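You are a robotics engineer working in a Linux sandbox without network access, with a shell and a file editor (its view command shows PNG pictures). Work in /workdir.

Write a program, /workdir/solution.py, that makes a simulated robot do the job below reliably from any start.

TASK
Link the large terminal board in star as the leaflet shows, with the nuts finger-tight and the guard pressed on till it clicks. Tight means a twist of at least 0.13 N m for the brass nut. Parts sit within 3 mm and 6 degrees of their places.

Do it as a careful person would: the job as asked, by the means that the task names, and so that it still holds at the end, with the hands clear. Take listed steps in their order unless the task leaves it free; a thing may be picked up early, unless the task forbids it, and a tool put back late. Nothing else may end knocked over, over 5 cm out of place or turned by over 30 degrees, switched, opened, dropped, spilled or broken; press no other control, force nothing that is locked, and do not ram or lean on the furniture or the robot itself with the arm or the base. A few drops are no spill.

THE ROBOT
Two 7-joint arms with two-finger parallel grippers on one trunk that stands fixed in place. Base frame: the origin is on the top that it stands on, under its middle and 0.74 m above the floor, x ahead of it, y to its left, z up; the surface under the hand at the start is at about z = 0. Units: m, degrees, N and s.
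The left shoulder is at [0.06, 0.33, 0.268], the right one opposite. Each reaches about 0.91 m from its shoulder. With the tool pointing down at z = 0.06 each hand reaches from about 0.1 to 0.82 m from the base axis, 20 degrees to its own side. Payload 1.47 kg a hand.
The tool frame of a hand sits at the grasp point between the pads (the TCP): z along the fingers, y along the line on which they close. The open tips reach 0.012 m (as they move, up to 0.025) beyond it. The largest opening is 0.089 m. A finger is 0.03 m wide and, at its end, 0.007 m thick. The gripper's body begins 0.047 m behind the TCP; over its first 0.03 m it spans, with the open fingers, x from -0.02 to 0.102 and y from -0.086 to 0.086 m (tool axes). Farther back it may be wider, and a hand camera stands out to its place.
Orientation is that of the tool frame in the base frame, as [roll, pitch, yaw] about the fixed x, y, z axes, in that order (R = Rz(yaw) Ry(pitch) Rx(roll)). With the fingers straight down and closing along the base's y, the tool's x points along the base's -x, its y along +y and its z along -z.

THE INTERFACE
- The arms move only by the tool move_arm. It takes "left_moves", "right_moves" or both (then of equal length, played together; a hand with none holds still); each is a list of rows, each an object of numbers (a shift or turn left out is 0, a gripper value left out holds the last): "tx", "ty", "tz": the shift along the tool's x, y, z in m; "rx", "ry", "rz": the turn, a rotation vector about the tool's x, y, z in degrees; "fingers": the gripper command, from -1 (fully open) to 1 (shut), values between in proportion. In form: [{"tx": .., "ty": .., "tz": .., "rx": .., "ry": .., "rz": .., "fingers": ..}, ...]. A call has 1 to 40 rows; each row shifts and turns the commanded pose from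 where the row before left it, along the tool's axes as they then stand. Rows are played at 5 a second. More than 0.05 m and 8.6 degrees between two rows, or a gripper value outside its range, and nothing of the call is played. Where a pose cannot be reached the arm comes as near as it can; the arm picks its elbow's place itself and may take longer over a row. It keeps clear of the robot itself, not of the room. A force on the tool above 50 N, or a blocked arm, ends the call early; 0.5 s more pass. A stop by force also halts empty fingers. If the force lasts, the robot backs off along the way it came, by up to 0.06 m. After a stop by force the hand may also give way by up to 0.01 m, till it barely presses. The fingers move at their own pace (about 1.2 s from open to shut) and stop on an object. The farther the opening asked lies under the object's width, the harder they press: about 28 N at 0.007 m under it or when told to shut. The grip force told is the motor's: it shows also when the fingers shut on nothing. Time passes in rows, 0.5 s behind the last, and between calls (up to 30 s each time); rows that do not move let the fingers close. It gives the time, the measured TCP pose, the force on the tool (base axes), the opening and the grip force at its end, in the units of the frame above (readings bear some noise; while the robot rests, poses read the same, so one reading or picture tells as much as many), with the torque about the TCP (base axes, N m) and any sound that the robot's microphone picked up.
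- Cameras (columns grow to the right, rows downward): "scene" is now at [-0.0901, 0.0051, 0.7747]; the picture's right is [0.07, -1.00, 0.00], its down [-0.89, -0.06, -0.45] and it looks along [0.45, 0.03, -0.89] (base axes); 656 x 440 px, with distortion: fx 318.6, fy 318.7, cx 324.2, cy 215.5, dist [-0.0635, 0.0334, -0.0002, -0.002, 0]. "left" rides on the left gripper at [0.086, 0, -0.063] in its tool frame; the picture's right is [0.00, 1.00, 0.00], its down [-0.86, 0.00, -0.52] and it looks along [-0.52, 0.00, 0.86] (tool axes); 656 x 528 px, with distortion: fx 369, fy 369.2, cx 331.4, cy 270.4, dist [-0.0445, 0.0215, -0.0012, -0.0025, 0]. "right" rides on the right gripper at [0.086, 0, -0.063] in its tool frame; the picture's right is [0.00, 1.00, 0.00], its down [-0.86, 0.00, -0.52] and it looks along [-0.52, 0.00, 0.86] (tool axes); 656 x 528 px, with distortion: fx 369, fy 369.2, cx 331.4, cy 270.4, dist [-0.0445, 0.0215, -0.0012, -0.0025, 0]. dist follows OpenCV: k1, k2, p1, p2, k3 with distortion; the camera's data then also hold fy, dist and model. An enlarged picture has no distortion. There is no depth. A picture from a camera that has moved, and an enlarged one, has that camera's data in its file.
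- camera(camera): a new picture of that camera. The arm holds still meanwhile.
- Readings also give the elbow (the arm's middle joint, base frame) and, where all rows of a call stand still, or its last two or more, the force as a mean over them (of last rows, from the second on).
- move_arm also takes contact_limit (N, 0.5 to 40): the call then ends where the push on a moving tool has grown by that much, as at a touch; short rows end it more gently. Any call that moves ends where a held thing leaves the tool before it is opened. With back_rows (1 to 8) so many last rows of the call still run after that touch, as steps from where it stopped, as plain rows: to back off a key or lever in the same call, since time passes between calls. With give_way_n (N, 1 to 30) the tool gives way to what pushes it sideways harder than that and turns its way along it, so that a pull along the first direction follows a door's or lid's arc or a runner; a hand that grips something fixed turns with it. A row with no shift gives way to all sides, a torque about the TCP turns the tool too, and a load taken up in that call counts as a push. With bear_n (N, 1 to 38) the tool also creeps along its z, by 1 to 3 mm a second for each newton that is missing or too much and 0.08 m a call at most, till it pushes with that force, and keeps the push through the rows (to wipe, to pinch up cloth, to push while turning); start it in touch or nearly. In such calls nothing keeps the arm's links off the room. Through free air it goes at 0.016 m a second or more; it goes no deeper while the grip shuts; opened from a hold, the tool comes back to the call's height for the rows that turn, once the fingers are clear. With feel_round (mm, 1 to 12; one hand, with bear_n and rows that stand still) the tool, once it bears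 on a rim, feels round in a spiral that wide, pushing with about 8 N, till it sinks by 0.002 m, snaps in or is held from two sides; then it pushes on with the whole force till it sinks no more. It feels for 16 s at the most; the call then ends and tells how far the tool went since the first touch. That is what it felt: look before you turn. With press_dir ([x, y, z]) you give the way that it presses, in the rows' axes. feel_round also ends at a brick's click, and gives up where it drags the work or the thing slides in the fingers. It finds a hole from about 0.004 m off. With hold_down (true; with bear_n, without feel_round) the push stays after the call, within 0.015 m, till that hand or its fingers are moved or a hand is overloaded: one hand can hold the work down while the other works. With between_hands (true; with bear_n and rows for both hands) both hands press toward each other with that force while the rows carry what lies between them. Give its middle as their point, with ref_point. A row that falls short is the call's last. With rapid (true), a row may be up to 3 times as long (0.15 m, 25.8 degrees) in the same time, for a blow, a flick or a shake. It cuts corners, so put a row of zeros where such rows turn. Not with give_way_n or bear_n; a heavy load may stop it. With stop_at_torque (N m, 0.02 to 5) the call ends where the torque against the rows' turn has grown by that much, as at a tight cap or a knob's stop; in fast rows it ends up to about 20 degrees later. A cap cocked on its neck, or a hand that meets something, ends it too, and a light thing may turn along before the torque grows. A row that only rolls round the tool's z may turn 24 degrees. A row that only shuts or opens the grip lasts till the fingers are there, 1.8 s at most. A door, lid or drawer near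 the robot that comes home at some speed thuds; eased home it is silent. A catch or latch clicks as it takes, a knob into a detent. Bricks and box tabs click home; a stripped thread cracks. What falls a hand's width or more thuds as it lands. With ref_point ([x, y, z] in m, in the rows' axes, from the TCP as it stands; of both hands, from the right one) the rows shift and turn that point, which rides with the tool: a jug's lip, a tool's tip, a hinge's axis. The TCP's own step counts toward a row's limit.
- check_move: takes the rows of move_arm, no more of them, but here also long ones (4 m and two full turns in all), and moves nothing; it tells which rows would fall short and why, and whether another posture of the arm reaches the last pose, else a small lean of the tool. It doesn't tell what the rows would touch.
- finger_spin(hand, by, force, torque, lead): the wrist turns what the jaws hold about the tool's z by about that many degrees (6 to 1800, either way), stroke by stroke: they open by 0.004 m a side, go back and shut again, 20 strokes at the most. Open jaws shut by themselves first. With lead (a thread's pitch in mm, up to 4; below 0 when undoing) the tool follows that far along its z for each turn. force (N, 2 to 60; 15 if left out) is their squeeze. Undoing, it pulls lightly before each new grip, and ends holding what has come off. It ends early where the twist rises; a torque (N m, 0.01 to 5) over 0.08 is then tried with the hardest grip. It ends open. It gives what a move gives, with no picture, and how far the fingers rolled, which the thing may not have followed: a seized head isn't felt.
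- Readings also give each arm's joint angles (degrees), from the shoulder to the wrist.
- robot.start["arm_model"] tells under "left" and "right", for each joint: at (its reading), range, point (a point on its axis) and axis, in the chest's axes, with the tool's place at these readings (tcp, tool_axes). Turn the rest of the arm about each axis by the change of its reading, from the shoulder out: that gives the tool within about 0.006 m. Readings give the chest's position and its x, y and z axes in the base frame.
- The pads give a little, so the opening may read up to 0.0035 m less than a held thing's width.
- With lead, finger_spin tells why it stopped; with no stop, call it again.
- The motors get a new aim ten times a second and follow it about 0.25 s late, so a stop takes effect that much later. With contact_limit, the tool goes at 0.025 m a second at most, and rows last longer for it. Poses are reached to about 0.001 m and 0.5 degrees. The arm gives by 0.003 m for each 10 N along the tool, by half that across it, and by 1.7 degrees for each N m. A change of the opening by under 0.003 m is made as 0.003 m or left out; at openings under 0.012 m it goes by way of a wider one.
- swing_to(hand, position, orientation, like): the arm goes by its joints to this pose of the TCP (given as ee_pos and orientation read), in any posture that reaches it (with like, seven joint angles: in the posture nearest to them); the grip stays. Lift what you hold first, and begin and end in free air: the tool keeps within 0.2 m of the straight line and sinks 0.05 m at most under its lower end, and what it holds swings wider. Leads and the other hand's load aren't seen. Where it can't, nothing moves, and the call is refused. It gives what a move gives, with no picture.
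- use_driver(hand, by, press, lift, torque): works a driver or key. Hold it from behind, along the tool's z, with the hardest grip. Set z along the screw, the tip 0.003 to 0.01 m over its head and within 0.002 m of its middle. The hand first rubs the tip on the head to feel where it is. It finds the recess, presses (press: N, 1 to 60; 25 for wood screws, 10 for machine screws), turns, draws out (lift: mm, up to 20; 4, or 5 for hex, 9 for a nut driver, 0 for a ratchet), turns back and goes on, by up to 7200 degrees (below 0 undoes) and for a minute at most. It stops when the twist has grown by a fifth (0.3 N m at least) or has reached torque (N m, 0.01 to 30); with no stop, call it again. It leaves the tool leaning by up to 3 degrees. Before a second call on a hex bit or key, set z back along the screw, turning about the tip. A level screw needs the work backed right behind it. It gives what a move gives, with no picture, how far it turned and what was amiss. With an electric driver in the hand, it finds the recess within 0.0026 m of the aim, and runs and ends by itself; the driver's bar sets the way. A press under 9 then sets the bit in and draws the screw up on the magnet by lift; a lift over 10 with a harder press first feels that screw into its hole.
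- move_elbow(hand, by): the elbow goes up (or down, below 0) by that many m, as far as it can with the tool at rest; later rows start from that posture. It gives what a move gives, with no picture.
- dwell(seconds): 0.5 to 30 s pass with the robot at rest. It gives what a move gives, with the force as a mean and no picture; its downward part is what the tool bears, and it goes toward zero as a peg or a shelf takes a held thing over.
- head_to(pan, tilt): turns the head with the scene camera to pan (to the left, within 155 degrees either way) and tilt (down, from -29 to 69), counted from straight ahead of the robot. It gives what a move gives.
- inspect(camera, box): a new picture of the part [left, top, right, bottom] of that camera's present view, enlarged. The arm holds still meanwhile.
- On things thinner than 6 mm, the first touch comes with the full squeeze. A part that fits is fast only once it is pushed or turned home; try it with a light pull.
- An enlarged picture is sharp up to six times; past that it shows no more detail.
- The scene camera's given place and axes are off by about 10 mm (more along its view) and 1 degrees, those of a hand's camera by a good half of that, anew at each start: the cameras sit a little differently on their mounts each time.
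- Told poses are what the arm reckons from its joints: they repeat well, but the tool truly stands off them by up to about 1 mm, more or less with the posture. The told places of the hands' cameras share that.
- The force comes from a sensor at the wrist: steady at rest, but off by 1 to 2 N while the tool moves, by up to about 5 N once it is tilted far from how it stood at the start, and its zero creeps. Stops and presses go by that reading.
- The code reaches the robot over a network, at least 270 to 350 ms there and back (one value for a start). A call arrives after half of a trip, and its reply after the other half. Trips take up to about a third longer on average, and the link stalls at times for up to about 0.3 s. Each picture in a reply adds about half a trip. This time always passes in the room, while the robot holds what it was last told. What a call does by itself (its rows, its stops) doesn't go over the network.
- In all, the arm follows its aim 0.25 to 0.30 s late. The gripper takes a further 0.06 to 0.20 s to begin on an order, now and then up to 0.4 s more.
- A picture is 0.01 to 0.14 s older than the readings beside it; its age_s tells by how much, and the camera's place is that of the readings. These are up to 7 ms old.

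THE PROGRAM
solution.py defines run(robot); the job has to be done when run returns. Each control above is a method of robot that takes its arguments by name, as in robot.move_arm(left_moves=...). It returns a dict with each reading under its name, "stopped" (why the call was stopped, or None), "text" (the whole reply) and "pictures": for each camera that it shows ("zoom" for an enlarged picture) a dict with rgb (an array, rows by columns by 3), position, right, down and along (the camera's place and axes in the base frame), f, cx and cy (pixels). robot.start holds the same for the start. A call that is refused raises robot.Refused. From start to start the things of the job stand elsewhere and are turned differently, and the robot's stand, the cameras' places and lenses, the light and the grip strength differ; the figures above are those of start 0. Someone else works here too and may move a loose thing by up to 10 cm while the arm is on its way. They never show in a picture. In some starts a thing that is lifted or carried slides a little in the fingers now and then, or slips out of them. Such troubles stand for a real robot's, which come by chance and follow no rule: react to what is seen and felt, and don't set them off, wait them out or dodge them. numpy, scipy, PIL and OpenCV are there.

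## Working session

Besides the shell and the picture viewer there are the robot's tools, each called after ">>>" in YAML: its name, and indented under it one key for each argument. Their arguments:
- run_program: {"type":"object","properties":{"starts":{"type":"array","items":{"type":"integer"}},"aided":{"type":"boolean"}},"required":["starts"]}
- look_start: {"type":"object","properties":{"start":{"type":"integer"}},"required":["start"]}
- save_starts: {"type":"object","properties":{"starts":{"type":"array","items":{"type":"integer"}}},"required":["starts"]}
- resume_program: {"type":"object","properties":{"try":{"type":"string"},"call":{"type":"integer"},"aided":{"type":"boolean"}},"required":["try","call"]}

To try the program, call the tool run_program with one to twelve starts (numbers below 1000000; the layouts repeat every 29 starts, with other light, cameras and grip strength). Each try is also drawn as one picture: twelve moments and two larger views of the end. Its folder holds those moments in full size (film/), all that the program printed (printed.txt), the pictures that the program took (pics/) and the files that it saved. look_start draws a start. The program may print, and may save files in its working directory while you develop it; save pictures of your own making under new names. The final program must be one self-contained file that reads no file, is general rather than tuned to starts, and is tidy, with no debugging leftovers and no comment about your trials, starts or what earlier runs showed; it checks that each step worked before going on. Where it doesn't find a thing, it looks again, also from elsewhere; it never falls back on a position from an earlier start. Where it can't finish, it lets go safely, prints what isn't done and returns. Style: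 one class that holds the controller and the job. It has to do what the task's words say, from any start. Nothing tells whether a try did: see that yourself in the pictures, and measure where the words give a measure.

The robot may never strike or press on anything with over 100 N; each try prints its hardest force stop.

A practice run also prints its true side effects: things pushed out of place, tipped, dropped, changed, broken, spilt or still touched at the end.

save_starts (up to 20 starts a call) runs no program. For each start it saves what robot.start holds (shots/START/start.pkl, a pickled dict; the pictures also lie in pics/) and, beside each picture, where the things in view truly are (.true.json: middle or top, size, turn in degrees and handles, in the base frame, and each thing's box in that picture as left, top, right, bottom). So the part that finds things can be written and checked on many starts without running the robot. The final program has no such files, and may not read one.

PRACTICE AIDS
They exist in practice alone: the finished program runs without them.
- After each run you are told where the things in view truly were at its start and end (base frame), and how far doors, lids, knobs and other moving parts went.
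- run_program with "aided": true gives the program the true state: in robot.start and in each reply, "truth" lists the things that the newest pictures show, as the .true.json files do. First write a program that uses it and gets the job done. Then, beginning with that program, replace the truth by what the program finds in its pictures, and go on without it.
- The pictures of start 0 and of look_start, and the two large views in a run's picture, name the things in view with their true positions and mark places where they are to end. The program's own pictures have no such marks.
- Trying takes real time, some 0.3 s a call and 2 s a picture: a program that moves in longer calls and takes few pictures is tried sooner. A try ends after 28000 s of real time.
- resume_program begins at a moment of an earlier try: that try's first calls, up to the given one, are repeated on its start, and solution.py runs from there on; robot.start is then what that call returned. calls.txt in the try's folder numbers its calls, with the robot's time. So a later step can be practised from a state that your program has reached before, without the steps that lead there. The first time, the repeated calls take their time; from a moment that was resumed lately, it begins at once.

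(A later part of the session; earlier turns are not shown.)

```bash
cd /workdir; cat src/30_vision.py
```

```text
    # -------------------------------------------------------------------- vision

    def look(self, camera, box=None):
        """A view: an undistorted picture with its lens and the told pose of its camera."""
        if box is None:
            picture = self.robot.camera(camera=camera)["pictures"][camera]
        else:
            picture = self.robot.inspect(camera=camera, box=box)["pictures"]["zoom"]
        lens = np.array([[picture["f"], 0, picture["cx"]], [0, picture.get("fy", picture["f"]), picture["cy"]], [0, 0, 1]])
        rgb = np.ascontiguousarray(picture["rgb"], np.uint8)
        if "dist" in picture:
            rgb = cv2.undistort(rgb, lens, np.array(picture["dist"], float))
        return dict(camera=camera, rgb=rgb.astype(np.float32), lens=lens, told=self.told_eye(picture))

    @staticmethod
    def told_eye(picture):
        eye = np.eye(4)
        eye[:3, :3] = Rotation.from_matrix(np.array([picture["right"], picture["down"], picture["along"]]).T).as_matrix()
        eye[:3, 3] = 1000 * np.array(picture["position"])
        return eye

    def eye(self, view):
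        return view["told"] @ self.mount_error[view["camera"]]

    def project(self, view, points):
        seen = self.apply(np.linalg.inv(self.eye(view)), points) @ view["lens"].T
        return seen[..., :2] / np.maximum(seen[..., 2:], 1e-3)

    def on_level(self, view, pixel, z):
        """The point at a height that a pixel looks at."""
        eye = self.eye(view)
        ray = eye[:3, :3] @ np.linalg.solve(view["lens"], [*pixel, 1.0])
        return eye[:3, 3] + ray * (z - eye[2, 3]) / ray[2]

    def scale(self, view, point):
        """Pixels per mm at a point."""
        return view["lens"][0, 0] / max(self.apply(np.linalg.inv(self.eye(view)), point)[2], 1.0)

    def enlarge(self, view, point, radius):
        """An enlarged view of the surroundings of a point; the view itself if that gains little."""
        height, width = view["rgb"].shape[:2]
        half = np.array([width / height, 1]) * max(radius * self.scale(view, point), height / 12)
        if half[1] > height / 2.8:
            return view
        middle = np.clip(self.project(view, point), half, [width, height] - half)
        return self.look(view["camera"], [int(round(v)) for v in (*middle - half, *middle + half)])

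    @staticmethod
    def sample(image, pixels):
        pixels = np.asarray(pixels, np.float32)
        return cv2.remap(image, pixels[..., 0], pixels[..., 1], cv2.INTER_LINEAR, borderMode=cv2.BORDER_REPLICATE)

    def flatten(self, view, frame, half_x, half_y, pixel):
        """The plane z = 0 of a frame as a picture with x up and y to the left, its points, and what of it is in view."""
        xs, ys = (np.arange(round(half / pixel), -round(half / pixel) - 1, -1) * pixel for half in (half_x, half_y))
        points = self.apply(frame, np.stack(np.broadcast_arrays(xs[:, None], ys[None], 0.0), axis=-1))
        pixels = self.project(view, points)
        return self.sample(view["rgb"], pixels), points, self.in_picture(view, pixels)

    @staticmethod
    def in_picture(view, pixels):
        return ((pixels > 2) & (pixels < np.array(view["rgb"].shape[1::-1]) - 3)).all(axis=-1)

    @staticmethod
    def chroma(rgb):
        """Redness and yellowness, which shadows change little."""
        red, green, blue = np.moveaxis(rgb, -1, 0)
        return np.stack([red - green, (red + green) / 2 - blue], axis=-1) / (red + green + blue + 30)[..., None]

    @staticmethod
    def tint(chroma, hue):
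        """How strongly colours point along a hue."""
        along = chroma @ np.array([np.cos(np.radians(hue)), np.sin(np.radians(hue))], np.float32)
        across = chroma @ np.array([-np.sin(np.radians(hue)), np.cos(np.radians(hue))], np.float32)
        return np.clip(along - 1.5 * np.abs(across), 0, 0.16)

    def hidden_by(self, view, solids):
        """A mask of the pixels that boxes, each given with its frame, cover."""
        mask = np.zeros(view["rgb"].shape[:2], np.uint8)
        for frame, bounds in solids:
            points = self.apply(frame, self.box_points(bounds, 40))
            points = points[self.apply(np.linalg.inv(self.eye(view)), points)[:, 2] > 20]
            if len(points) > 2:
                cv2.fillConvexPoly(mask, cv2.convexHull(self.project(view, points).astype(np.int32)), 1)
        return mask

    # -------------------------------------------------------- board and leaflet

    def find_board(self, view):
        """The board's rough pose, by the blue box around its brown block; None if it is not in view."""
        pixel = 4.0
        rgb, points, seen = self.flatten(view, self.pose(400, 0, 36), 420, 600, pixel)
        chroma = self.chroma(rgb)
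        chroma -= np.median(chroma[seen], axis=0)
        colour = np.clip(chroma.sum(axis=-1), -0.2, 0.1) * seen
        x, y = np.meshgrid(*[np.arange(36, -37, -1) * pixel] * 2, indexing="ij")
        best = (0.5, None)
        for yaw in range(-90, 90, 3):
            local = self.apply(self.pose(yaw=-yaw), np.stack([x, y, 0 * x], axis=-1))
            block, box = ((np.abs(local[..., :2]) < half).all(axis=-1) for half in ((53, 70), (79, 97)))
            fit = cv2.matchTemplate(colour, (1.6 * block - box).astype(np.float32), cv2.TM_CCOEFF_NORMED)
            _, score, _, (column, row) = cv2.minMaxLoc(fit)
            if score > best[0]:
                best = (score, self.pose(*points[row + 36, column + 36, :2], yaw=yaw))
        return best[1]

    def find_leaflet(self, view):
        """The frame of the leaflet's sheet, by the pattern of its drawings; None if it is not in view."""
        pixel = 5.0
        z, y = np.meshgrid(np.arange(300, -1, -pixel), np.arange(205, -206, -pixel), indexing="ij")
        ink = sum(dark * ((abs(y - y0) < wide) & (abs(z - z0) < high)) for y0, z0, wide, high, dark in LEAFLET_INK)
        grey = np.log(cv2.GaussianBlur(view["rgb"].sum(axis=-1), (0, 0), 1) + 30)
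        strip = np.stack(np.broadcast_arrays(0.0, np.arange(650, -651, -pixel), z[:, :1]), axis=-1)
        best = (0.45, None)
        for ahead, yaw in itertools.product(range(60, 460, 8), range(-36, 37, 3)):
            frame = self.pose(*self.board[:2, 3], yaw=yaw) @ self.pose(ahead, pitch=LEAFLET_LEAN)
            shown = self.sample(grey, self.project(view, self.apply(frame, strip)))
            _, score, _, (column, _) = cv2.minMaxLoc(cv2.matchTemplate(shown, -ink.astype(np.float32), cv2.TM_CCOEFF_NORMED))
            if score > best[0]:
                best = (score, frame @ self.pose(y=650 - 205 - column * pixel))
        return best[1]

    def make_marks(self):
        """The board's labels and lid screw holes: place in the board frame, picture from above, colour weights."""
        marks, fine = [], 20
        for text, (x, y) in LABELS.items():
            canvas = np.zeros((int(9.25 * fine), int(18.25 * fine)), np.uint8)
            for character, shift in zip(text, (-2.9, LETTER_WIDTH[text[0]] / 2 - 0.1)):
                lines = [np.int32((np.array(line) + (9.125 + shift, 4.625)) * fine) for line in STROKES[character]]
                cv2.polylines(canvas, lines, False, 255, int(1.25 * fine))
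            marks.append(((x, y, BLOCK_TOP), canvas, (0, 0.5, 0.5)))
        for hole in LID_HOLES:
            canvas = np.full((int(10.25 * fine),) * 2, 255, np.uint8)
            marks.append((hole, cv2.circle(canvas, (len(canvas) // 2,) * 2, int(2.7 * fine), 0, -1), (0, 0.3, 0.7)))
        shrink = 1 / (fine * MARK_PIXEL)
        return [(np.array(place, float), cv2.GaussianBlur(cv2.resize(canvas, None, None, shrink, shrink, cv2.INTER_AREA)
                                                          .astype(np.float32), (0, 0), 1), np.float32(weights))
                for place, canvas, weights in marks]

    def sight_marks(self, view, board, reach):
        """The marks that a view shows within a reach of their places: board points and pixels."""
        maps = []
        for place, template, weights in self.marks:
            half = reach + (np.array(template.shape) // 2) * MARK_PIXEL
            rgb, _, seen = self.flatten(view, board @ self.pose(*place), *half, MARK_PIXEL)
            fit = cv2.matchTemplate(rgb @ weights, template, cv2.TM_CCOEFF_NORMED)
            whole = cv2.matchTemplate(np.float32(~seen), np.ones_like(template), cv2.TM_CCORR) < 0.1 * template.size
            maps.append(np.maximum(fit, 0) * whole)
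        slack = np.ones((int(2 * min(reach, 5) / MARK_PIXEL) + 1,) * 2, np.uint8)
        votes = cv2.blur(sum(cv2.dilate(fit, slack) ** 4 for fit in maps), (9, 9))
        near = cv2.dilate(np.uint8(votes == votes.max()), slack) if reach > 5 else 1
        places, pixels = [], []
        for (place, _, _), fit in zip(self.marks, maps):
            _, score, _, (column, row) = cv2.minMaxLoc(fit * near)
            if score > 0.72 and 0 < row < len(fit) - 1 and 0 < column < len(fit) - 1:
                peak = [row + self.vertex(*fit[row - 1:row + 2, column]), column + self.vertex(*fit[row, column - 1:column + 2])]
                shift = (len(fit) // 2 - np.array(peak)) * MARK_PIXEL
                places.append(place)
                pixels.append(self.project(view, self.apply(board, place + [*shift, 0])))
        return np.reshape(places, (-1, 3)), np.reshape(pixels, (-1, 2))

    @staticmethod
    def vertex(before, peak, after):
        """Where between its neighbours the top of a sampled peak lies."""
        return np.clip((after - before) / np.maximum(2 * (2 * peak - before - after), 1e-6), -0.5, 0.5)

    def adjust(self, sightings, board_spread, mount_spread=(1e-3,) * 6):
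        """Fits the board's pose and the camera's seat on its hand to sighted marks; gives the typical miss in pixels."""
        camera, board = sightings[0][0]["camera"], self.board
        spread = np.r_[board_spread, mount_spread]
        mount = self.mount_error[camera]

        def misses(change):
            self.board = board @ self.pose(*change[:4])
            self.mount_error[camera] = mount @ self.pose(*change[4:])
            return np.concatenate([(self.project(view, self.apply(self.board, places)) - pixels).ravel()
                                   for view, places, pixels in sightings])

        result = least_squares(lambda u: np.r_[misses(u * spread), 0.5 * u], np.zeros(10), loss="soft_l1", f_scale=0.7)
        return np.median(np.abs(misses(result.x * spread)))

    # ----------------------------------------------------------------- the parts

    def make_shapes(self):
        """For each kind of part its wire model."""
        def ring(radius, z, x=0.0, count=24):
            angles = np.linspace(0, 2 * np.pi, count + 1)
            return np.c_[x + radius * np.cos(angles), radius * np.sin(angles), np.full(count + 1, z)]

        guard = self.box_points((-60.3, 60.3, -15.5, 15.5, -15.5, 15.5))
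        barrier = np.vstack([self.box_points((-20, 20, -2, 2, -24, 19)), self.box_points((-15, 15, -2, 2, -24, 24))])
        return {
            "link": self.wire_model([ring(11, z, x) for z in (-1.5, 1.5) for x in (-45, 45)],
                                    [ring(5.35, z, x, 16) for z in (-1.5, 1.5) for x in (-45, 0, 45)]),
            "nut": self.wire_model([ring(8.4, -5), ring(8.4, 5), ring(9.8, -4, count=6), ring(9.8, 4, count=6)],
                                   [ring(radius, z) for z in (-5, 5) for radius in (8.4, 6.35)]),
            "barrier": self.wire_model([barrier], barrier[[[1, 3], [9, 11], [13, 15], [5, 7]]]),
            "guard": self.wire_model([guard], [guard[[1, 3, 7, 5, 1]]]),
        }

    @staticmethod
    def wire_model(corners, lines):
        """Points on the edges of a convex body and on lines on its top or bottom, each with a second point a little
        farther along its edge and with the normals of the faces on its two sides (for a line, one and none)."""
        hull = ConvexHull(np.vstack(corners))
        faces = hull.equations[:, :3]
        edges = [(*hull.points[np.delete(hull.simplices[i], k)], faces[i], faces[j])
                 for i, row in enumerate(hull.neighbors) for k, j in enumerate(row) if i < j and faces[i] @ faces[j] < 0.9999]
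        edges += [(a, b, (0, 0, np.sign(a[2])), (0, 0, 0)) for line in lines for a, b in zip(line, line[1:])]
        dots = []
        for a, b, *normals in edges:
            length = np.linalg.norm(b - a)
            count = max(1, round(np.sqrt(length) * 1.6))
            dots += [(a + (b - a) * share, a + (b - a) * (share + 0.1 / length), *normals) for share in (np.arange(count) + 0.5) / count]
        return np.array(dots)

    @staticmethod
    def showing(wires, eye):
        """Which points of a wire model lie on its outline or on a line that faces an eye, given in the part's frame."""
        facing = np.einsum("pfk,...k->...pf", wires[:, 2:], eye) > np.einsum("pfk,pk->pf", wires[:, 2:], wires[:, 0])
        return facing[..., 0] != facing[..., 1]

    def edge_pixels(self, view, pairs):
        """Where pairs of points on edges lie in the picture, and the edges' normals there."""
        pixels, onward = np.moveaxis(self.project(view, pairs), -2, 0)
        along = onward - pixels
        return pixels, along[..., ::-1] * (1, -1) / np.linalg.norm(along, axis=-1, keepdims=True)

    def edge_pairs(self, view, kind, pose, resting):
        """The pairs of points of a part's wire model that a view should show."""
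        wires = self.shapes[kind]
        shown = self.showing(wires, (np.linalg.inv(pose) @ self.eye(view))[:3, 3])
        if resting and "sunk" in PARTS[kind] and pose[2, 2] > 0.9:
            shown &= wires[:, 0, 2] > PARTS[kind]["sunk"] - PARTS[kind]["size"][2] / 2
        return wires[shown, :2]

    def features(self, rgb):
        light = np.log(rgb.sum(axis=-1, keepdims=True) + 60)
        return cv2.GaussianBlur(np.dstack([7 * self.chroma(rgb), light]), (0, 0), 0.8)

    def contrast(self, features, pixels, normals):
        return np.linalg.norm(self.sample(features, pixels + normals) - self.sample(features, pixels - normals), axis=-1)

    def scan(self, view, kind, pose, resting, axes, step):
        """The few best poses out of a grid round a pose; axes gives the values for x, y, z, yaw, pitch and roll."""
        grid = np.array(list(itertools.product(*axes)), float)
        pairs = self.edge_pairs(view, kind, pose, resting)
        normals = np.float32(self.edge_pixels(view, self.apply(pose, pairs))[1])
        shrink = min(1.0, 1.6 / (step * self.scale(view, pose[:3, 3])))
        features = self.features(cv2.resize(view["rgb"], None, None, shrink, shrink, cv2.INTER_AREA))
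        turns = Rotation.from_euler("ZYX", grid[:, 3:], degrees=True).as_matrix()
        pixels = self.project(view, self.apply(pose, pairs[:, 0] @ turns.transpose(0, 2, 1) + grid[:, None, :3]))
        pixels = (pixels + 0.5) * shrink - 0.5
        contrast = self.contrast(features, pixels, normals)
        score, best = (contrast / (contrast + 0.25)).mean(axis=1), []
        for _ in range(3):
            best.append(pose @ self.pose(*grid[score.argmax()]))
            score[np.linalg.norm(pixels - pixels[score.argmax()], axis=-1).mean(axis=1) < 1.5] = -1
        return best

    def seek_edges(self, view, kind, pose, resting, reach):
        """Seeks a part's edges near where a pose puts them. Gives how clearly each shows, and a function that tells
        for any pose how far each is missed, in half reaches."""
        if "features" not in view:
            view["features"] = self.features(view["rgb"])
        pairs = self.edge_pairs(view, kind, pose, resting)
        pixels, normals = self.edge_pixels(view, self.apply(pose, pairs))
        width = max(reach * self.scale(view, pose[:3, 3]), 0.9)
        offsets = np.arange(-np.ceil(2 * width) - 1, np.ceil(2 * width) + 1.5)
        line = pixels[:, None] + normals[:, None] * offsets[:, None]
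        contrast = self.contrast(view["features"], line, normals[:, None]) * self.in_picture(view, line)
        middle = contrast[:, 1:-1]
        peaks = (middle >= contrast[:, :-2]) & (middle >= contrast[:, 2:])
        merit = peaks * middle / (middle + 0.25) * np.exp(-0.5 * (offsets[1:-1] / width) ** 2)
        index, rows = merit.argmax(axis=1) + 1, np.arange(len(pairs))
        found = offsets[index] + self.vertex(*(contrast[rows, index + i] for i in (-1, 0, 1)))
        weight = np.clip(contrast[rows, index] / 0.08 - 0.5, 0, 1) * peaks.any(axis=1)

        def misses(other):
            shift = self.project(view, self.apply(other, pairs[:, 0])) - pixels
            return weight * ((shift * normals).sum(axis=1) - found) * 2 / width

        return weight, misses

    def refine(self, views, kind, pose, resting, spread, reach):
        """Draws a part's pose onto the edges in views. Gives the share of its edges that show there, and the pose."""
        spread, unknown, moved = np.array(spread, float), np.zeros(6), pose
        for width in np.geomspace(reach, 0.25, 4):
            weights, measures = zip(*[self.seek_edges(view, kind, moved, resting, width) for view in views])

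            def misses(u):
                trial = pose @ self.pose(*u * spread)
                return np.concatenate([measure(trial) for measure in measures])

            def tempered(u):
                miss = misses(u)
                return np.r_[np.sign(miss) * np.sqrt(np.log1p(miss ** 2)), 0.7 * u]

            unknown = least_squares(tempered, unknown, max_nfev=8).x
            moved = pose @ self.pose(*unknown * spread)
        return float(np.mean(np.concatenate(weights) * np.exp(-0.25 * misses(unknown) ** 2))), moved

    def spot(self, view, kind, solids):
        """Points on the bench, outside of given solids, that have a part's colour; the likeliest first."""
        part, pixel = PARTS[kind], 2.0
        frame = self.pose(self.board[0, 3] + 30, 0, part["waits"][0])
        rgb, points, seen = self.flatten(view, frame, 400, 620, pixel)
        chroma = self.chroma(rgb)
        ground = cv2.medianBlur(np.uint8(np.clip(np.dstack([chroma, chroma[..., 0]]) * 400 + 128, 0, 255)), 61)
        free = seen & (points[..., 0] > -30) & (self.sample(self.hidden_by(view, solids), self.project(view, points)) == 0)
        tint = self.tint(chroma - (ground[..., :2] - np.float32(127.5)) / 400, part["hue"]) * free
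        strength = cv2.GaussianBlur(tint, (0, 0), max(part["size"]) / 4.5 / pixel)
        peaks = np.argwhere((strength == cv2.dilate(strength, np.ones((9, 9), np.uint8))) & (strength > 0.012))
        return [points[row, column] for row, column in sorted(peaks, key=lambda p: -strength[tuple(p)])]

    def settle(self, view, kind, rough):
        """Fits an upright part to a view's edges near a rough pose. Gives the share of its edges that show, and its pose."""
        length = max(PARTS[kind]["size"])
        step = 0.4 + length / 110
        shifts, turns = np.arange(-4, 5) * step, np.arange(-5, 6) * min(6, 115 * step / length)
        along = np.arange(-10, 11) * step if length > 100 else shifts
        starts = self.scan(view, kind, rough, True, (along, shifts, [0], turns, [0], [0]), step)
        return max((self.refine([view], kind, start, True, (5, 5, 0, 10, 0, 0), step) for start in starts), key=lambda fit: fit[0])

    def match(self, view, kind, point):
        """How well an upright part's colour and edges fit the view near a point (0 to 1), and its pose."""
        part = PARTS[kind]
        length, scale = max(part["size"]), self.scale(view, point)
        shrink = min(1.0, 70 / (length * scale))
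        chroma = self.chroma(cv2.resize(view["rgb"], None, None, shrink, shrink, cv2.INTER_AREA))
        tint = np.pad(self.tint(chroma - np.median(chroma, axis=(0, 1)), part["hue"]), 1)
        half, reach = int(0.8 * length * scale * shrink), int((0.3 * length + 4) * scale * shrink)
        fits = []
        for z in part["waits"]:
            pixel, tried = self.project(view, point), []
            for _ in range(2):
                centre, tried = self.on_level(view, pixel, z), []
                window = cv2.getRectSubPix(tint, (2 * (half + reach) + 1,) * 2, tuple((pixel + 0.5) * shrink + 0.5))
                for yaw in range(0, part["period"], 5):
                    corners = self.apply(self.pose(*centre, yaw), self.shapes[kind][:, 0])
                    corners[:, 2] = np.maximum(corners[:, 2], corners[:, 2].min() + part.get("sunk", 0))
                    outline = cv2.convexHull(np.int32(((self.project(view, corners) - pixel) * shrink + half) * 16))
                    shape = cv2.fillConvexPoly(np.zeros((2 * half + 1,) * 2, np.float32), outline, 1, cv2.LINE_8, 4)
                    _, score, _, place = cv2.minMaxLoc(cv2.matchTemplate(window, shape, cv2.TM_CCOEFF_NORMED))
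                    tried.append((score, yaw, pixel + (np.array(place) - reach) / shrink))
                score, yaw, pixel = max(tried, key=lambda entry: entry[0])
            share, pose = self.settle(view, kind, self.pose(*self.on_level(view, pixel, z), yaw))
            fits.append((share * min(1.0, max(score, 0) / 0.65) ** 2, pose))
        return max(fits, key=lambda fit: fit[0])
```

```bash
cd /workdir; cat src/35_fallen.py src/40_bench.py
```

```text
    def guess_poses(self, views, kind, point, solids):
        """Likely poses of a part that lies anyhow near a point: random guesses, improved by ever smaller random steps."""
        random, size = np.random.default_rng(0), max(PARTS[kind]["size"])
        wires = random.permutation(self.shapes[kind])[:160]
        tints = [self.tint(self.chroma(view["rgb"]) - np.median(self.chroma(view["rgb"]), axis=(0, 1)), PARTS[kind]["hue"]) / 0.16
                 for view in views]
        places = np.c_[point[:2] + random.uniform(-100, 100, (32000, 2)), random.uniform(2, 68, 32000)]
        votes = np.sort([self.sample(cv2.GaussianBlur(tint, (0, 0), 4), self.project(view, places[None]))[0]
                         for view, tint in zip(views, tints)], axis=0)[1:].prod(axis=0) + 1e-12
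        votes *= self.distance(places, solids) > 0
        places = random.choice(places, 600, p=votes / votes.sum())
        turns = Rotation.from_quat(random.normal(size=(len(places), 4))).as_matrix()
        others = [pose[:3, 3] for other, pose in self.parts() if other == kind]

        def merit(turns, places, layers):
            total = -2.0 * sum(np.linalg.norm(places - other, axis=1) < 13 for other in others)
            pairs = np.einsum("nij,pkj->npki", turns, wires[:, :2], optimize=True) + places[:, None, None]
            inside = 0.7 * pairs[:, :50, 0] + 0.3 * places[:, None]
            for view, tint, (features, width) in zip(views, tints, layers):
                shown = self.showing(wires, np.einsum("nji,nj->ni", turns, self.eye(view)[:3, 3] - places))
                pixels, normals = self.edge_pixels(view, pairs)
                contrast = self.contrast(features, pixels, normals * width)
                total += (shown * contrast / (contrast + 0.4)).sum(axis=1) / shown.sum(axis=1)
                total += 0.5 * self.sample(tint, self.project(view, inside)).mean(axis=1)
            return total - 0.2 * np.maximum(0, -pairs[..., 2].min(axis=(1, 2)) - 1)

        for blur in (1.2 + size / 40, 1.4, 0.7):
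            widths = [blur * self.scale(view, point) for view in views]
            layers = [(cv2.GaussianBlur(self.features(view["rgb"]), (0, 0), 0.6 * width), width) for view, width in zip(views, widths)]
            score = merit(turns, places, layers)
            for step in np.geomspace(2.5 * blur, 0.5 * blur, 40):
                spin = random.normal(size=places.shape) * step / np.hypot(*np.array(PARTS[kind]["size"])[[[1, 0, 0], [2, 2, 1]]]) * 2
                trial = turns @ Rotation.from_rotvec(spin).as_matrix(), places + random.normal(size=places.shape) * step * 0.6
                new = merit(*trial, layers)
                turns[new > score], places[new > score] = trial[0][new > score], trial[1][new > score]
                score = np.maximum(score, new)
            best = np.argsort(-score)[:len(score) // 4]
            turns, places = turns[best], places[best]
        return [np.r_[np.c_[turn, place], [(0, 0, 0, 1)]] for turn, place in zip(turns, places)]

    def agreement(self, views, kind, pose):
        """The mean share of a part's edges that views show, each view being allowed its own small error."""
        return np.mean([self.refine([view], kind, pose, False, (0.7, 0.7, 0.7, 1, 1, 1), 0.6)[0] for view in views])

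    def turn_guard(self, views, pose):
        """The guard's pose, rolled so that its open face is the bottom. Across that face the shade lightens in a step."""
        along, across = np.meshgrid(np.arange(-45, 46, 3), np.arange(-12, 12.1, 1.5))
        face = np.stack([along, across, np.full(along.shape, -15.5)], axis=-1)

        def openness(turned):
            steps, weights = [0.08 * turned[2, 2]], [0.01]
            for view in views:
                eye = (np.linalg.inv(turned) @ self.eye(view))[:3, 3]
                light = np.median(self.sample(view["features"][..., 2], self.project(view, self.apply(turned, face))), axis=1)
                steps.append(((light[:-2] - light[2:]) * np.sign(eye[1])).max())
                weights.append(max(0, -(eye[2] + 15.5) / np.linalg.norm(eye) - 0.15))
            return np.average(steps, weights=weights)

        return max((pose @ self.pose(roll=roll) for roll in range(0, 360, 90)), key=openness)

    # ------------------------------------------------------ knowing the bench

    @staticmethod
    def bounds(kind):
        return np.outer(PARTS[kind]["size"], (-0.5, 0.5)).ravel()

    def parts(self):
        """The loose and the fitted parts, each with its pose."""
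        return [*self.loose, *((kind, self.board @ place) for kind, place in self.fitted)]

    def solids(self, without=None):
        """All that is known to stand on the bench, as boxes with their frames."""
        return ([(self.board, box) for box in BOARD_SOLIDS] + self.furniture
                + [(pose, box) for kind, pose in self.stands for box in PARTS[kind]["stand"]]
                + [(pose, self.bounds(kind)) for kind, pose in self.parts() if pose is not without])

    def obstacles(self, part):
        """The solids in the surroundings of a part, with the foot of the robot's camera pole."""
        solids = self.solids(without=part) + [(np.eye(4), box) for box in CAMERA_POLE]
        return [solid for solid in solids if self.box_distance(part[:3, 3], *solid) < 260]

    def find_furniture(self):
        """Finds the board and the leaflet with the scene camera, turning the head if need be."""
        for turn in (None, (0, 58), (-20, 58), (20, 58)):
            if turn:
                self.call("head_to", pan=turn[0], tilt=turn[1])
            view = self.look("scene")
            self.board = self.find_board(view)
            if self.board is not None:
                self.furniture = [(self.pose(self.board[0, 3]), box) for box in BACK_WALL]
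                leaflet = self.find_leaflet(view)
                if leaflet is not None:
                    self.furniture.append((leaflet, LEAFLET_SHEET))
                    return
        raise RuntimeError("the board or the leaflet is not to be seen")

    def hover(self, point, z, twist, back=0.0):
        """Takes the open hand over a point, or short of it on the camera's side; tells whether it got there."""
        goal = self.around(self.side, *self.polar(self.side, self.pose(*point)), z, twist) @ self.pose(-back)
        stops = self.route(self.side, goal, min(z, TRAVEL_HEIGHT))
        return stops is not None and not self.move(self.side, *stops, gap=FULL_GAP)

    def calibrate(self):
        """Looks at the board's marks from several sides to fix the board and the seat of the hand's camera."""
        sign, views = SIDES[self.side], []
        for x, y, z, twist in ((0, 0, 165, -100), (0, 0, 165, 0), (0, 0, 165, 100), (-25, 40, 125, 40),
                               (25, -20, 140, -50), (0, 20, 190, 60)):
            if self.hover(self.apply(self.board, (x, y * sign, 0)), z, twist * sign):
                views.append(self.look(self.side))
            if len(views) >= 4:
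                start = self.board, self.mount_error[self.side]
                for turn in (0, 180):
                    self.board, self.mount_error[self.side] = start[0] @ self.pose(yaw=turn), start[1]
                    if self.fit_views(views):
                        return
                self.board, self.mount_error[self.side] = start
        raise RuntimeError(f"the {self.side} hand's camera does not make out the board's marks")

    def fit_views(self, views):
        spread, sightings = ((15, 15, 1e-3, 3), (6, 6, 6, 0.8, 0.8, 0.8)), []
        for view in views:
            sightings.append((view, *self.sight_marks(view, self.board, 30)))
            self.adjust(sightings, *spread)
        sightings = [(view, *self.sight_marks(view, self.board, 2)) for view in views]
        return sum(len(places) for _, places, _ in sightings) >= 22 and self.adjust(sightings, *spread) < 0.6

    def fix_board(self, view):
        """Corrects the board's pose for the arm's present posture."""
        sighting = (view, *self.sight_marks(view, self.board, 3))
        if len(sighting[1]) >= 2:
            self.adjust([sighting], (1, 1, 0.5, 0.3))

    def hints(self, view, kind):
        """Points where a view suggests a part, leaving out the board, the leaflet and what cannot be the one sought."""
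        known = [(self.board, box) for box in BOARD_SOLIDS[1:]] + [(self.board @ p, self.bounds(k)) for k, p in self.fitted]
        known += [(pose, self.bounds(other) * 1.15) for other, pose in self.loose if other != kind or kind in self.astray]
        return self.spot(view, kind, known + self.furniture[-1:])

    def enter(self, kind, pose):
        self.forget(kind, pose, 14 + PARTS[kind]["size"][1] / 4)
        self.loose.append((kind, pose))

    def forget(self, kind, pose, within=0.01):
        self.loose = [part for part in self.loose if part[0] != kind or np.linalg.norm((part[1] - pose)[:3, 3]) > within]

    def lose(self, kind, pose):
        """Notes that a part may now lie anyhow, somewhere near a pose."""
        self.astray[kind] = pose[:3, 3]
        self.forget(kind, pose)

    def wanted(self, kind):
        """How many parts of a kind are still to be fitted."""
        return sum(other == kind for other, _ in STEPS[len(self.fitted):])

    def waiting(self, kind):
        return [pose for other, pose in self.loose if other == kind]

    def notice(self, view, kind, prior=None):
        """Enters the upright parts of a kind that a view shows, and gives their poses. With a prior pose it takes only
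        the nearest part, which there may also be known by its edges alone, as glare can hide its colour."""
        wanted, size = self.wanted(kind), PARTS[kind]["size"]
        points, found = self.hints(view, kind)[:wanted + 3], []
        if prior is not None:
            points, wanted = [prior[:3, 3]] + sorted(points, key=lambda point: np.linalg.norm(point - prior[:3, 3])), 1
        for point in points:
            if len(found) < wanted and all(self.box_distance(point, pose, self.bounds(kind)) > 6 for pose in found):
                close = self.enlarge(view, point, 0.9 * max(size) + 4)
                quality, pose = self.match(close, kind, point)
                if prior is not None and point is points[0]:
                    share, settled = self.settle(close, kind, prior)
                    quality, pose = max((quality, pose), (0.7 * share, settled), key=lambda fit: fit[0])
                if quality > 0.45:
                    found.append(pose)
                    self.enter(kind, pose)
                    if "stand" in PARTS[kind] and pose[2, 3] > size[2] / 2 + 3:
                        self.stands = [s for s in self.stands if np.linalg.norm((s[1] - pose)[:3, 3]) > 28] + [(kind, pose)]
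        return found

    def overviews(self):
        """Views of the bench: from the scene camera, then from both hands in several directions."""
        self.use(None)
        view = self.look("scene")
        close = self.enlarge(view, self.board[:3, 3], 100)
        self.adjust([(close, *self.sight_marks(close, self.board, 30))], (1e-3,) * 4, (6, 6, 10, 0.7, 0.7, 0.7))
        self.loose = [part for part in self.loose if part[0] in self.astray]
        for kind in PARTS:
            if kind not in self.astray:
                self.notice(view, kind)
        yield view
        for side, twist in itertools.product(SIDES, (0, 60, 120, -60, -120)):
            self.use(side)
            if self.hover(self.apply(self.board, (-60, 0, 0)), 280, twist):
                yield self.look(side)

    def sides_near(self, pose, loyalty=150):
        return sorted(SIDES, key=lambda side: self.polar(side, pose)[0] - loyalty * (side == self.side))

    def circle(self, point, radius, back=30):
        """Views of the surroundings of a point from all round; none if the hands cannot get round it."""
        for side in self.sides_near(self.pose(*point)):
            self.use(side)
            views, way = [], -1 if self.twist(side, self.hand(side)) > 0 else 1
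            for twist in (-135, -45, 45, 135, 90, 0, -90):
                if len(views) < 4 and self.hover(point, TRAVEL_HEIGHT, way * twist, back):
                    views.append(self.enlarge(self.look(side), point, radius))
            if len(views) >= 3:
                return views
        return []

    def study(self, kind, point):
        """The pose of a part that lies anyhow near a point, if looks from all round and closer looks both show one."""
        views, solids, size = self.circle(point, np.inf), self.solids(), PARTS[kind]["size"]
        guesses = self.guess_poses(views, kind, point, solids) if views else []
        fits = [self.refine(views, kind, guess, False, (3, 3, 3, 8, 8, 8), 1.2) for guess in guesses]
        resting = [(share, pose) for share, pose in fits for outline in [self.apply(pose, self.shapes[kind][:, 0])]
                   if min(self.distance(outline, solids).min(), outline[:, 2].min()) < 4]
        pose = max(resting, key=lambda fit: fit[0])[1] if resting else None
        if pose is None or self.agreement(views, kind, pose) < 0.45:
            return None
        views = self.circle(pose[:3, 3], 0.6 * max(size) + 10, 25 + min(size)) or views
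        _, pose = max((self.refine(views, kind, pose @ self.pose(yaw=yaw, roll=roll), False, (2, 2, 2, 8, 8, 8), 0.8)
                       for yaw in range(0, PARTS[kind]["period"], 20 if kind == "nut" else 180) for roll in (0, 180)),
                      key=lambda fit: fit[0])
        if kind == "guard":
            pose = self.turn_guard(views, pose)
        elif kind != "barrier" and pose[2, 2] < 0:
            pose = pose @ self.pose(roll=180)
        return pose if self.agreement(views, kind, pose) > 0.56 else None

    def find_waiting(self, kind):
        """The pose of an upright loose part, looked for from more and more places; of several, the one nearest to
        the board. None if there is none."""
        for view in itertools.chain([None], self.overviews()):
            if view is not None and view["camera"] != "scene":
                self.notice(view, kind)
            if self.waiting(kind):
                return min(self.waiting(kind), key=lambda pose: np.linalg.norm((pose - self.board)[:2, 3]))
        return None

    def find_astray(self, kind):
        """The pose of a part that may lie anyhow: where it was lost, where its colour shows, or on the board.
        None if there is no such part, but others of its kind are waiting."""
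        last = self.astray.setdefault(kind, self.board[:3, 3])
        on_board, studied, pose = self.apply(self.board, [(0, 60, 0), (0, -60, 0)]), [], None
        hinted = (point for view in self.overviews() for point in [*self.hints(view, kind)[:3], *on_board])
        for point in itertools.chain([last], hinted):
            if all(np.linalg.norm((point - other)[:2]) > 45 for other in studied):
                studied.append(point)
                pose = self.study(kind, point)
                if pose is not None or len(self.waiting(kind)) >= self.wanted(kind):
                    break
        del self.astray[kind]
        if pose is not None:
            self.enter(kind, pose)
        elif not self.waiting(kind):
            raise RuntimeError(f"no {kind} is to be seen")
        return pose
```

```bash
cd /workdir; cat src/50_take.py
```

```text
    # ------------------------------------------------- taking and laying down

    def placings(self, kind, part, grip):
        """Hand poses for one grip on a part, each with the way up from it, a cost, how much the pads cover, and
        whether the fingertips are held back by the bench, or by whatever else the part rests on."""
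        length, width, height = grip["size"]
        reach = np.interp(width, *TIP_REACH)
        tips = self.box_points((-15, 15, -width / 2 - 10, width / 2 + 10, -reach, -reach))
        underside = self.apply(part, self.shapes[kind][:, 0])[:, 2].min()
        snap, steepest = (14, 14) if "spare" in grip else (2.5, 40)
        for yaw, flip in itertools.product(range(0, 180, PARTS[kind]["period"]), (0, 180)):
            frame = part @ self.pose(yaw=yaw + grip["turn"][0], roll=grip["turn"][1])
            level = frame @ self.pose(pitch=np.degrees(np.arctan2(frame[2, 0], frame[2, 2]))) @ self.pose(yaw=flip)
            if self.tilt(level) < snap:
                level = self.pose(*self.coords(level)[:4])
            along = frame[:3, 0] @ level[:3, :3]
            slope = along[2] / along[0] if length > 100 and abs(along[0]) > 0.7 else 0
            face = self.apply(frame, self.box_points((-length / 2, length / 2, 0, 0, -height / 2, height / 2), 0.9))
            for lean, shift in itertools.product(LEANS, grip["shifts"]) if self.tilt(level) < steepest else ():
                tip = grip["tip"] + slope * shift + 15 * abs(np.sin(np.radians(lean)))
                deepest = level @ self.pose(shift, 0, tip, 0, lean) @ self.pose(z=TIP)
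                depth = self.apply(deepest, tips)[:, 2].min() - 0.6
                for lift in {max(0, floor - depth) for floor in (0, underside * (underside > 2))}:
                    pose = self.pose(*level[:3, 2] * lift / level[2, 2]) @ deepest
                    pad = self.apply(np.linalg.inv(pose), face)
                    covered = ((np.abs(pad[:, 0]) < 15) & (pad[:, 2] > -reach)).sum()
                    if covered and (not grip["fits"] or self.tilt(np.linalg.inv(part) @ pose) < MOST_TILT):
                        cost = grip["cost"] + abs(lean) + abs(shift) / 3 + 2 * lift + self.tilt(level) * (2 if grip["fits"] else 1)
                        yield pose, level[:3, 2], cost, covered, lift > 0

    def grasps(self, kind, part, side):
        """Ways for a hand to take a part, the best first: cost, pose, way up, opening and grip."""
        solids, out = self.obstacles(part), []
        for grip in GRIPS[kind]:
            placings = list(self.placings(kind, part, grip))
            most = max((placing[3] for placing in placings), default=0)
            for pose, up, cost, covered, grounded in placings:
                twist, wrist = self.twist(side, pose), self.polar(side, pose @ self.pose(z=250))[0]
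                if covered < 0.4 * most or abs(twist) > 155 or wrist < 165:
                    continue
                cost += 30 * (1 - covered / most) + 1.5 * max(0, 212 - wrist) + abs(twist) / 25
                cost += abs(twist - self.twist(side, self.hand(side))) / 25
                cost += 45 * sum(np.linalg.norm((pose - other)[:3, 3]) < 20 and pose[:3, 1] @ other[:3, 1] > 0.9
                                 for _, other in self.failures)
                for slack in (12, 5):
                    gap = grip["size"][1] + grip.get("spare", 0) + slack
                    fingers, body = self.clearance([pose, self.pose(*35 * up) @ pose, self.pose(*70 * up) @ pose], gap, solids)
                    risk = 5 * max(0, 6 - fingers) + 3 * max(0, 20 - body) + CRAMPED * (min(fingers, body) < 0.7) + 2 * (12 - slack)
                    out.append(dict(cost=cost + risk, pose=pose, up=up, grounded=grounded, gap=gap, grip=grip))
                    if fingers > 3:
                        break
        return sorted(out, key=lambda grasp: grasp["cost"])

    def plan_grasp(self, kind, part, seat, loyalty):
        """Chooses a hand and a grasp, and adds to it the way to a pose above it and aside, to look from.
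        None if there is no grasp."""
        grasps = {}
        for (floor, ceiling), side in itertools.product(((0, CRAMPED), (CRAMPED, 400)), self.sides_near(part, loyalty)):
            if side not in grasps:
                grasps[side] = self.grasps(kind, part, side)
            for grasp in [grasp for grasp in grasps[side] if floor <= grasp["cost"] < ceiling][:30]:
                self.use(side)
                if grasp["grip"]["fits"] and not self.seatings(kind, np.linalg.inv(grasp["pose"]) @ part, grasp["grip"], seat, 0):
                    continue
                above = self.pose(*75 * grasp["up"]) @ grasp["pose"]
                aside = max((above @ self.pose(y=y) for y in (-20, 20)), key=lambda pose: self.polar(side, pose)[0])
                stops = self.route(side, aside, onward=[above, grasp["pose"]])
                if stops:
                    return dict(grasp, stops=stops, above=above)
        return None

    def drags(self, kind, part):
        """Ways to press on a low-lying part with the shut fingers and draw it into the open, the best first:
        cost, hand pose and shift."""
        solids, outline = self.obstacles(part), self.apply(part, self.shapes[kind][:, 0])
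        ways, stuck = [], min(0, self.distance(outline, solids).min())
        for heading in np.radians(np.arange(0, 360, 15) + self.coords(self.board)[3]) if outline[:, 2].min() < 12 else ():
            steps = [self.pose(length * np.cos(heading), length * np.sin(heading)) for length in (4, 10, 20, 32, 45)]
            room = [self.distance(self.apply(step, outline), solids).min() for step in steps]
            if min(room) > stuck - 0.7 and room[-1] > 5:
                ways.append((-min(room[-1], 30) - min(room[2], 15), steps))
        out, surface = [], self.apply(part, self.box_points(self.bounds(kind), 3))
        spots = self.apply(part, np.array(list(itertools.product((-0.33, 0, 0.33), repeat=3))) * PARTS[kind]["size"])
        for spot, yaw in itertools.product(np.unique(spots[:, :2] // 3, axis=0) * 3 + 1.5, range(0, 360, 90)):
            pose = self.pose(*spot, 0, self.coords(self.board)[3] + yaw)
            under = self.apply(np.linalg.inv(pose), surface)
            pose = self.raised(pose, under[(np.abs(under[:, :2]) < (15, 7)).all(axis=1), 2].max() + TIP - 1)
            if abs(self.twist(self.side, pose)) > 155 or self.polar(self.side, pose)[0] < 200:
                continue
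            for merit, steps in sorted(ways, key=lambda way: way[0])[:3]:
                fingers, body = self.clearance([pose, self.raised(pose, 35), *(step @ pose for step in steps[1:])], 0, solids)
                cost = merit + pose[2, 3] + np.linalg.norm(spot - part[:2, 3]) / 3 + 4 * max(0, 6 - fingers)
                cost += abs(self.twist(self.side, pose)) / 25 + 30 * sum(np.linalg.norm(pose - other) < 8 for _, other in self.failures)
                if fingers > 1 and body > 8:
                    out.append((cost, pose, steps[-1]))
        return sorted(out, key=lambda drag: drag[0])

    def drag(self, kind, part):
        """Draws a hemmed-in part into the open with the fingertips; tells whether there was a way to try it."""
        side = self.side
        for _, pose, shift in self.drags(kind, part)[:20]:
            stops = self.route(side, self.raised(pose, 60), onward=[pose, shift @ pose])
            if stops:
                if not self.move(side, *stops, gap=0) and self.lower(side, self.raised(pose, -8), 12, 3):
                    self.move(side, shift @ self.hand(side), step=3, bear_n=4)
                self.rise(side)
                self.failures.append((part, pose))
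                self.lose(kind, part)
                return True
        return False

    def holding(self):
        """Whether the jaws are still kept apart by the part that they took."""
        return self.held is not None and self.gap(self.side) > max(self.held["grip"]["size"][1] - 10, 0) + 1.5

    def lift(self, kind, part):
        """Lifts the part that was just taken, first drawing it away from the arm's foot if it lies close to that.
        Tells whether it came freely."""
        hand = self.hand(self.side)
        outward = self.apply(part, self.box_points(self.bounds(kind), 10))[:, :2] - self.shoulder[self.side]
        nearest = min(outward, key=np.linalg.norm)
        away = self.pose(*nearest * max(0, 88 / np.linalg.norm(nearest) - 1))
        stops = self.raised(hand, 2), away @ self.raised(hand, 4), away @ self.raised(hand, 22)
        return not self.move(self.side, *stops, contact_limit=20)

    def poised(self, grasp):
        """Whether the hand is about at the end of the way to a grasp."""
        off = self.coords(np.linalg.inv(self.hand(self.side)) @ grasp["stops"][-1])
        return np.linalg.norm(off[:3]) < 30 and np.linalg.norm(off[3:]) < 14

    def take(self, kind, part, grasp):
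        """Goes down to a grasp, shuts the jaws and lifts; tells whether the part is in the hand. For a thin part the
        fingertips go on until they touch what it rests on."""
        side, grip = self.side, grasp["grip"]
        if not self.poised(grasp) and self.move(side, *grasp["stops"], gap=FULL_GAP):
            return False
        self.move(side, grasp["above"], gap=grasp["gap"])
        beyond, limit = (2.5, 4) if grasp["grounded"] else (0, 8)
        self.lower(side, self.pose(*-beyond * grasp["up"]) @ grasp["pose"], 14, limit, grasp["up"])
        x, y, z, _, pitch, _ = self.coords(np.linalg.inv(self.hand(side)) @ grasp["pose"])
        if np.linalg.norm([x, y, z]) < 2.5 + beyond / 2:
            hold = self.pose(x, 0, z, 0, pitch) @ np.linalg.inv(grasp["pose"]) @ part
            hold = max((hold @ self.pose(yaw=yaw) for yaw in range(0, 360, PARTS[kind]["period"])), key=lambda h: h[1, 1])
            excess = self.set_gap(side, grip["size"][1] - 10) - grip["size"][1]
            if -2.9 < excess < 1.2 + grip.get("spare", 0) and self.gap(side) > 1.5 and self.lift(kind, part):
                self.forget(kind, part)
                self.held = dict(kind=kind, pose=hold, grip=grip)
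                return True
            self.set_gap(side, grasp["gap"])
        self.move(side, grasp["above"])
        return False

    def close_in(self, kind, seat):
        """Finds a part and makes sure of its pose from close by. Gives the pose and a grasp, each None if there is none."""
        part = None if kind in self.astray else self.find_waiting(kind)
        if part is None:
            part = self.find_astray(kind)
            return part, None if part is None else self.plan_grasp(kind, part, seat, 150)
        for looks in range(4):
            grasp = self.plan_grasp(kind, part, seat, 1000 if looks else 150)
            if grasp is None:
                self.lose(kind, part)
                return None, None
            if looks and self.poised(grasp):
                return part, grasp
            self.forget(kind, part)
            stopped = self.move(self.side, *grasp["stops"], gap=FULL_GAP)
            seen = [] if stopped else self.notice(self.look(self.side), kind, part)
            if not seen:
                break
            part = seen[0]
        if any(np.linalg.norm((part - missed)[:3, 3]) < 10 for missed, _ in self.failures):
            self.lose(kind, part)
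        self.failures.append((part, grasp["pose"]))
        return None, None

    def pick(self, kind, seat):
        """Takes a part and lifts it. One that is hemmed in is first drawn clear; if a grasp fails, others are tried."""
        self.failures = []
        for attempt in range(12):
            part, grasp = self.close_in(kind, seat)
            if part is None or (grasp is None or grasp["cost"] >= CRAMPED and attempt % 3 < 2) and self.drag(kind, part):
                continue
            if grasp:
                if self.take(kind, part, grasp):
                    return
                self.failures.append((part, grasp["pose"]))
            self.lose(kind, part)
        raise RuntimeError(f"the {kind} could not be picked up")

    def held_points(self, hand):
        return self.apply(hand @ self.held["pose"], self.shapes[self.held["kind"]][:, 0])

    def carrying_height(self, goal):
        """The height of the hand at which the held part passes over the board, on its way to a hand pose."""
        hang = max(hand[2, 3] - self.held_points(hand)[:, 2].min() for hand in (self.hand(self.side), np.eye(4), goal))
        top = max([61] + [place[2, 3] + PARTS[kind]["size"][2] / 2 for kind, place in self.fitted])
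        return max(hang, TIP) + top + 24

    def let_go(self):
        self.set_gap(self.side, self.gap(self.side) + 9)
        self.held = None

    def laying_pose(self):
        """The hand's tilt and height that lay the held part on the bench, as near to a good way to rest as can be."""
        options = []
        for (axis, cost), limit in itertools.product(PARTS[self.held["kind"]]["rests"], (MOST_TILT, 40, 28)):
            up = self.held["pose"][:3, :3] @ axis
            needed, about = np.degrees(np.arccos(np.clip(up[2], -1, 1))), np.array([up[1], -up[0], 0])
            hand = np.eye(4)
            hand[:3, :3] = Rotation.from_rotvec(about * min(needed, limit) / (np.linalg.norm(about) + 1e-9), degrees=True).as_matrix()
            lowest = self.apply(hand, np.vstack(self.hand_points(self.held["grip"]["size"][1] + 9)))[:, 2].min()
            bottom = self.held_points(hand)[:, 2].min()
            fall = max(0, bottom - lowest + 0.5)
            options.append((cost + 100 * (needed > 135) + needed - 0.8 * min(needed, limit) + 2 * fall, self.raised(hand, fall - bottom)))
        return min(options, key=lambda option: option[0])[1]

    def laying_route(self):
        """Stops that bring the held part over a free spot of the bench, along the arm if it can be, and the hand pose
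        that lays it there; None if there is no such spot."""
        side, tilted = self.side, self.laying_pose()
        solids = self.solids() + [(np.eye(4), box) for box in CAMERA_POLE]
        spots = [self.around(side, distance, bearing, 0) for distance in (290, 350, 410, 470) for bearing in range(-90, 91, 10)]
        spots = [spot for spot in spots if spot[0, 3] > 130 and -60 < SIDES[side] * spot[1, 3] < 450
                 and self.distance(spot[:3, 3], solids) > 85]
        spots.sort(key=lambda spot: np.linalg.norm((spot - self.hand(side))[:2, 3]))
        heading = np.degrees(np.arctan2(*(tilted @ self.held["pose"])[1::-1, 0]))
        for yaws, spot in itertools.product(((0, 180), (45, -45, 135, -135), (90, -90)), spots[:10]):
            goals = [spot @ self.pose(yaw=yaw - heading) @ tilted for yaw in yaws]
            for goal in sorted(goals, key=lambda pose: abs(self.twist(side, pose))):
                back = goal @ self.pose(z=45)
                if self.polar(side, goal @ self.pose(z=290))[0] > 250 and min(self.clearance([goal, back], 60, solids)) > 10:
                    stops = self.route(side, self.raised(goal, 45), self.carrying_height(goal), [goal, back])
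                    if stops:
                        return stops, goal
        return None

    def lay_down(self):
        """Lays the held part on a free spot of the bench or, if none is in reach, on whatever is under it. A tilted hand
        draws back level at first, so that its upper finger tips the part over."""
        side, kind = self.side, self.held["kind"]
        stops, goal = self.laying_route() or ([self.hand(side)], self.raised(self.hand(side), TIP - self.hand(side)[2, 3]))
        if not self.move(side, *stops):
            self.lower(side, goal, 10, 3)
        self.lose(kind, self.hand(side) @ self.held["pose"])
        self.let_go()
        level = self.pose(*30 * self.hand(side)[:2, 2], 0.5) @ self.hand(side)
        self.move(side, level, level @ self.pose(z=45), step=8)
```

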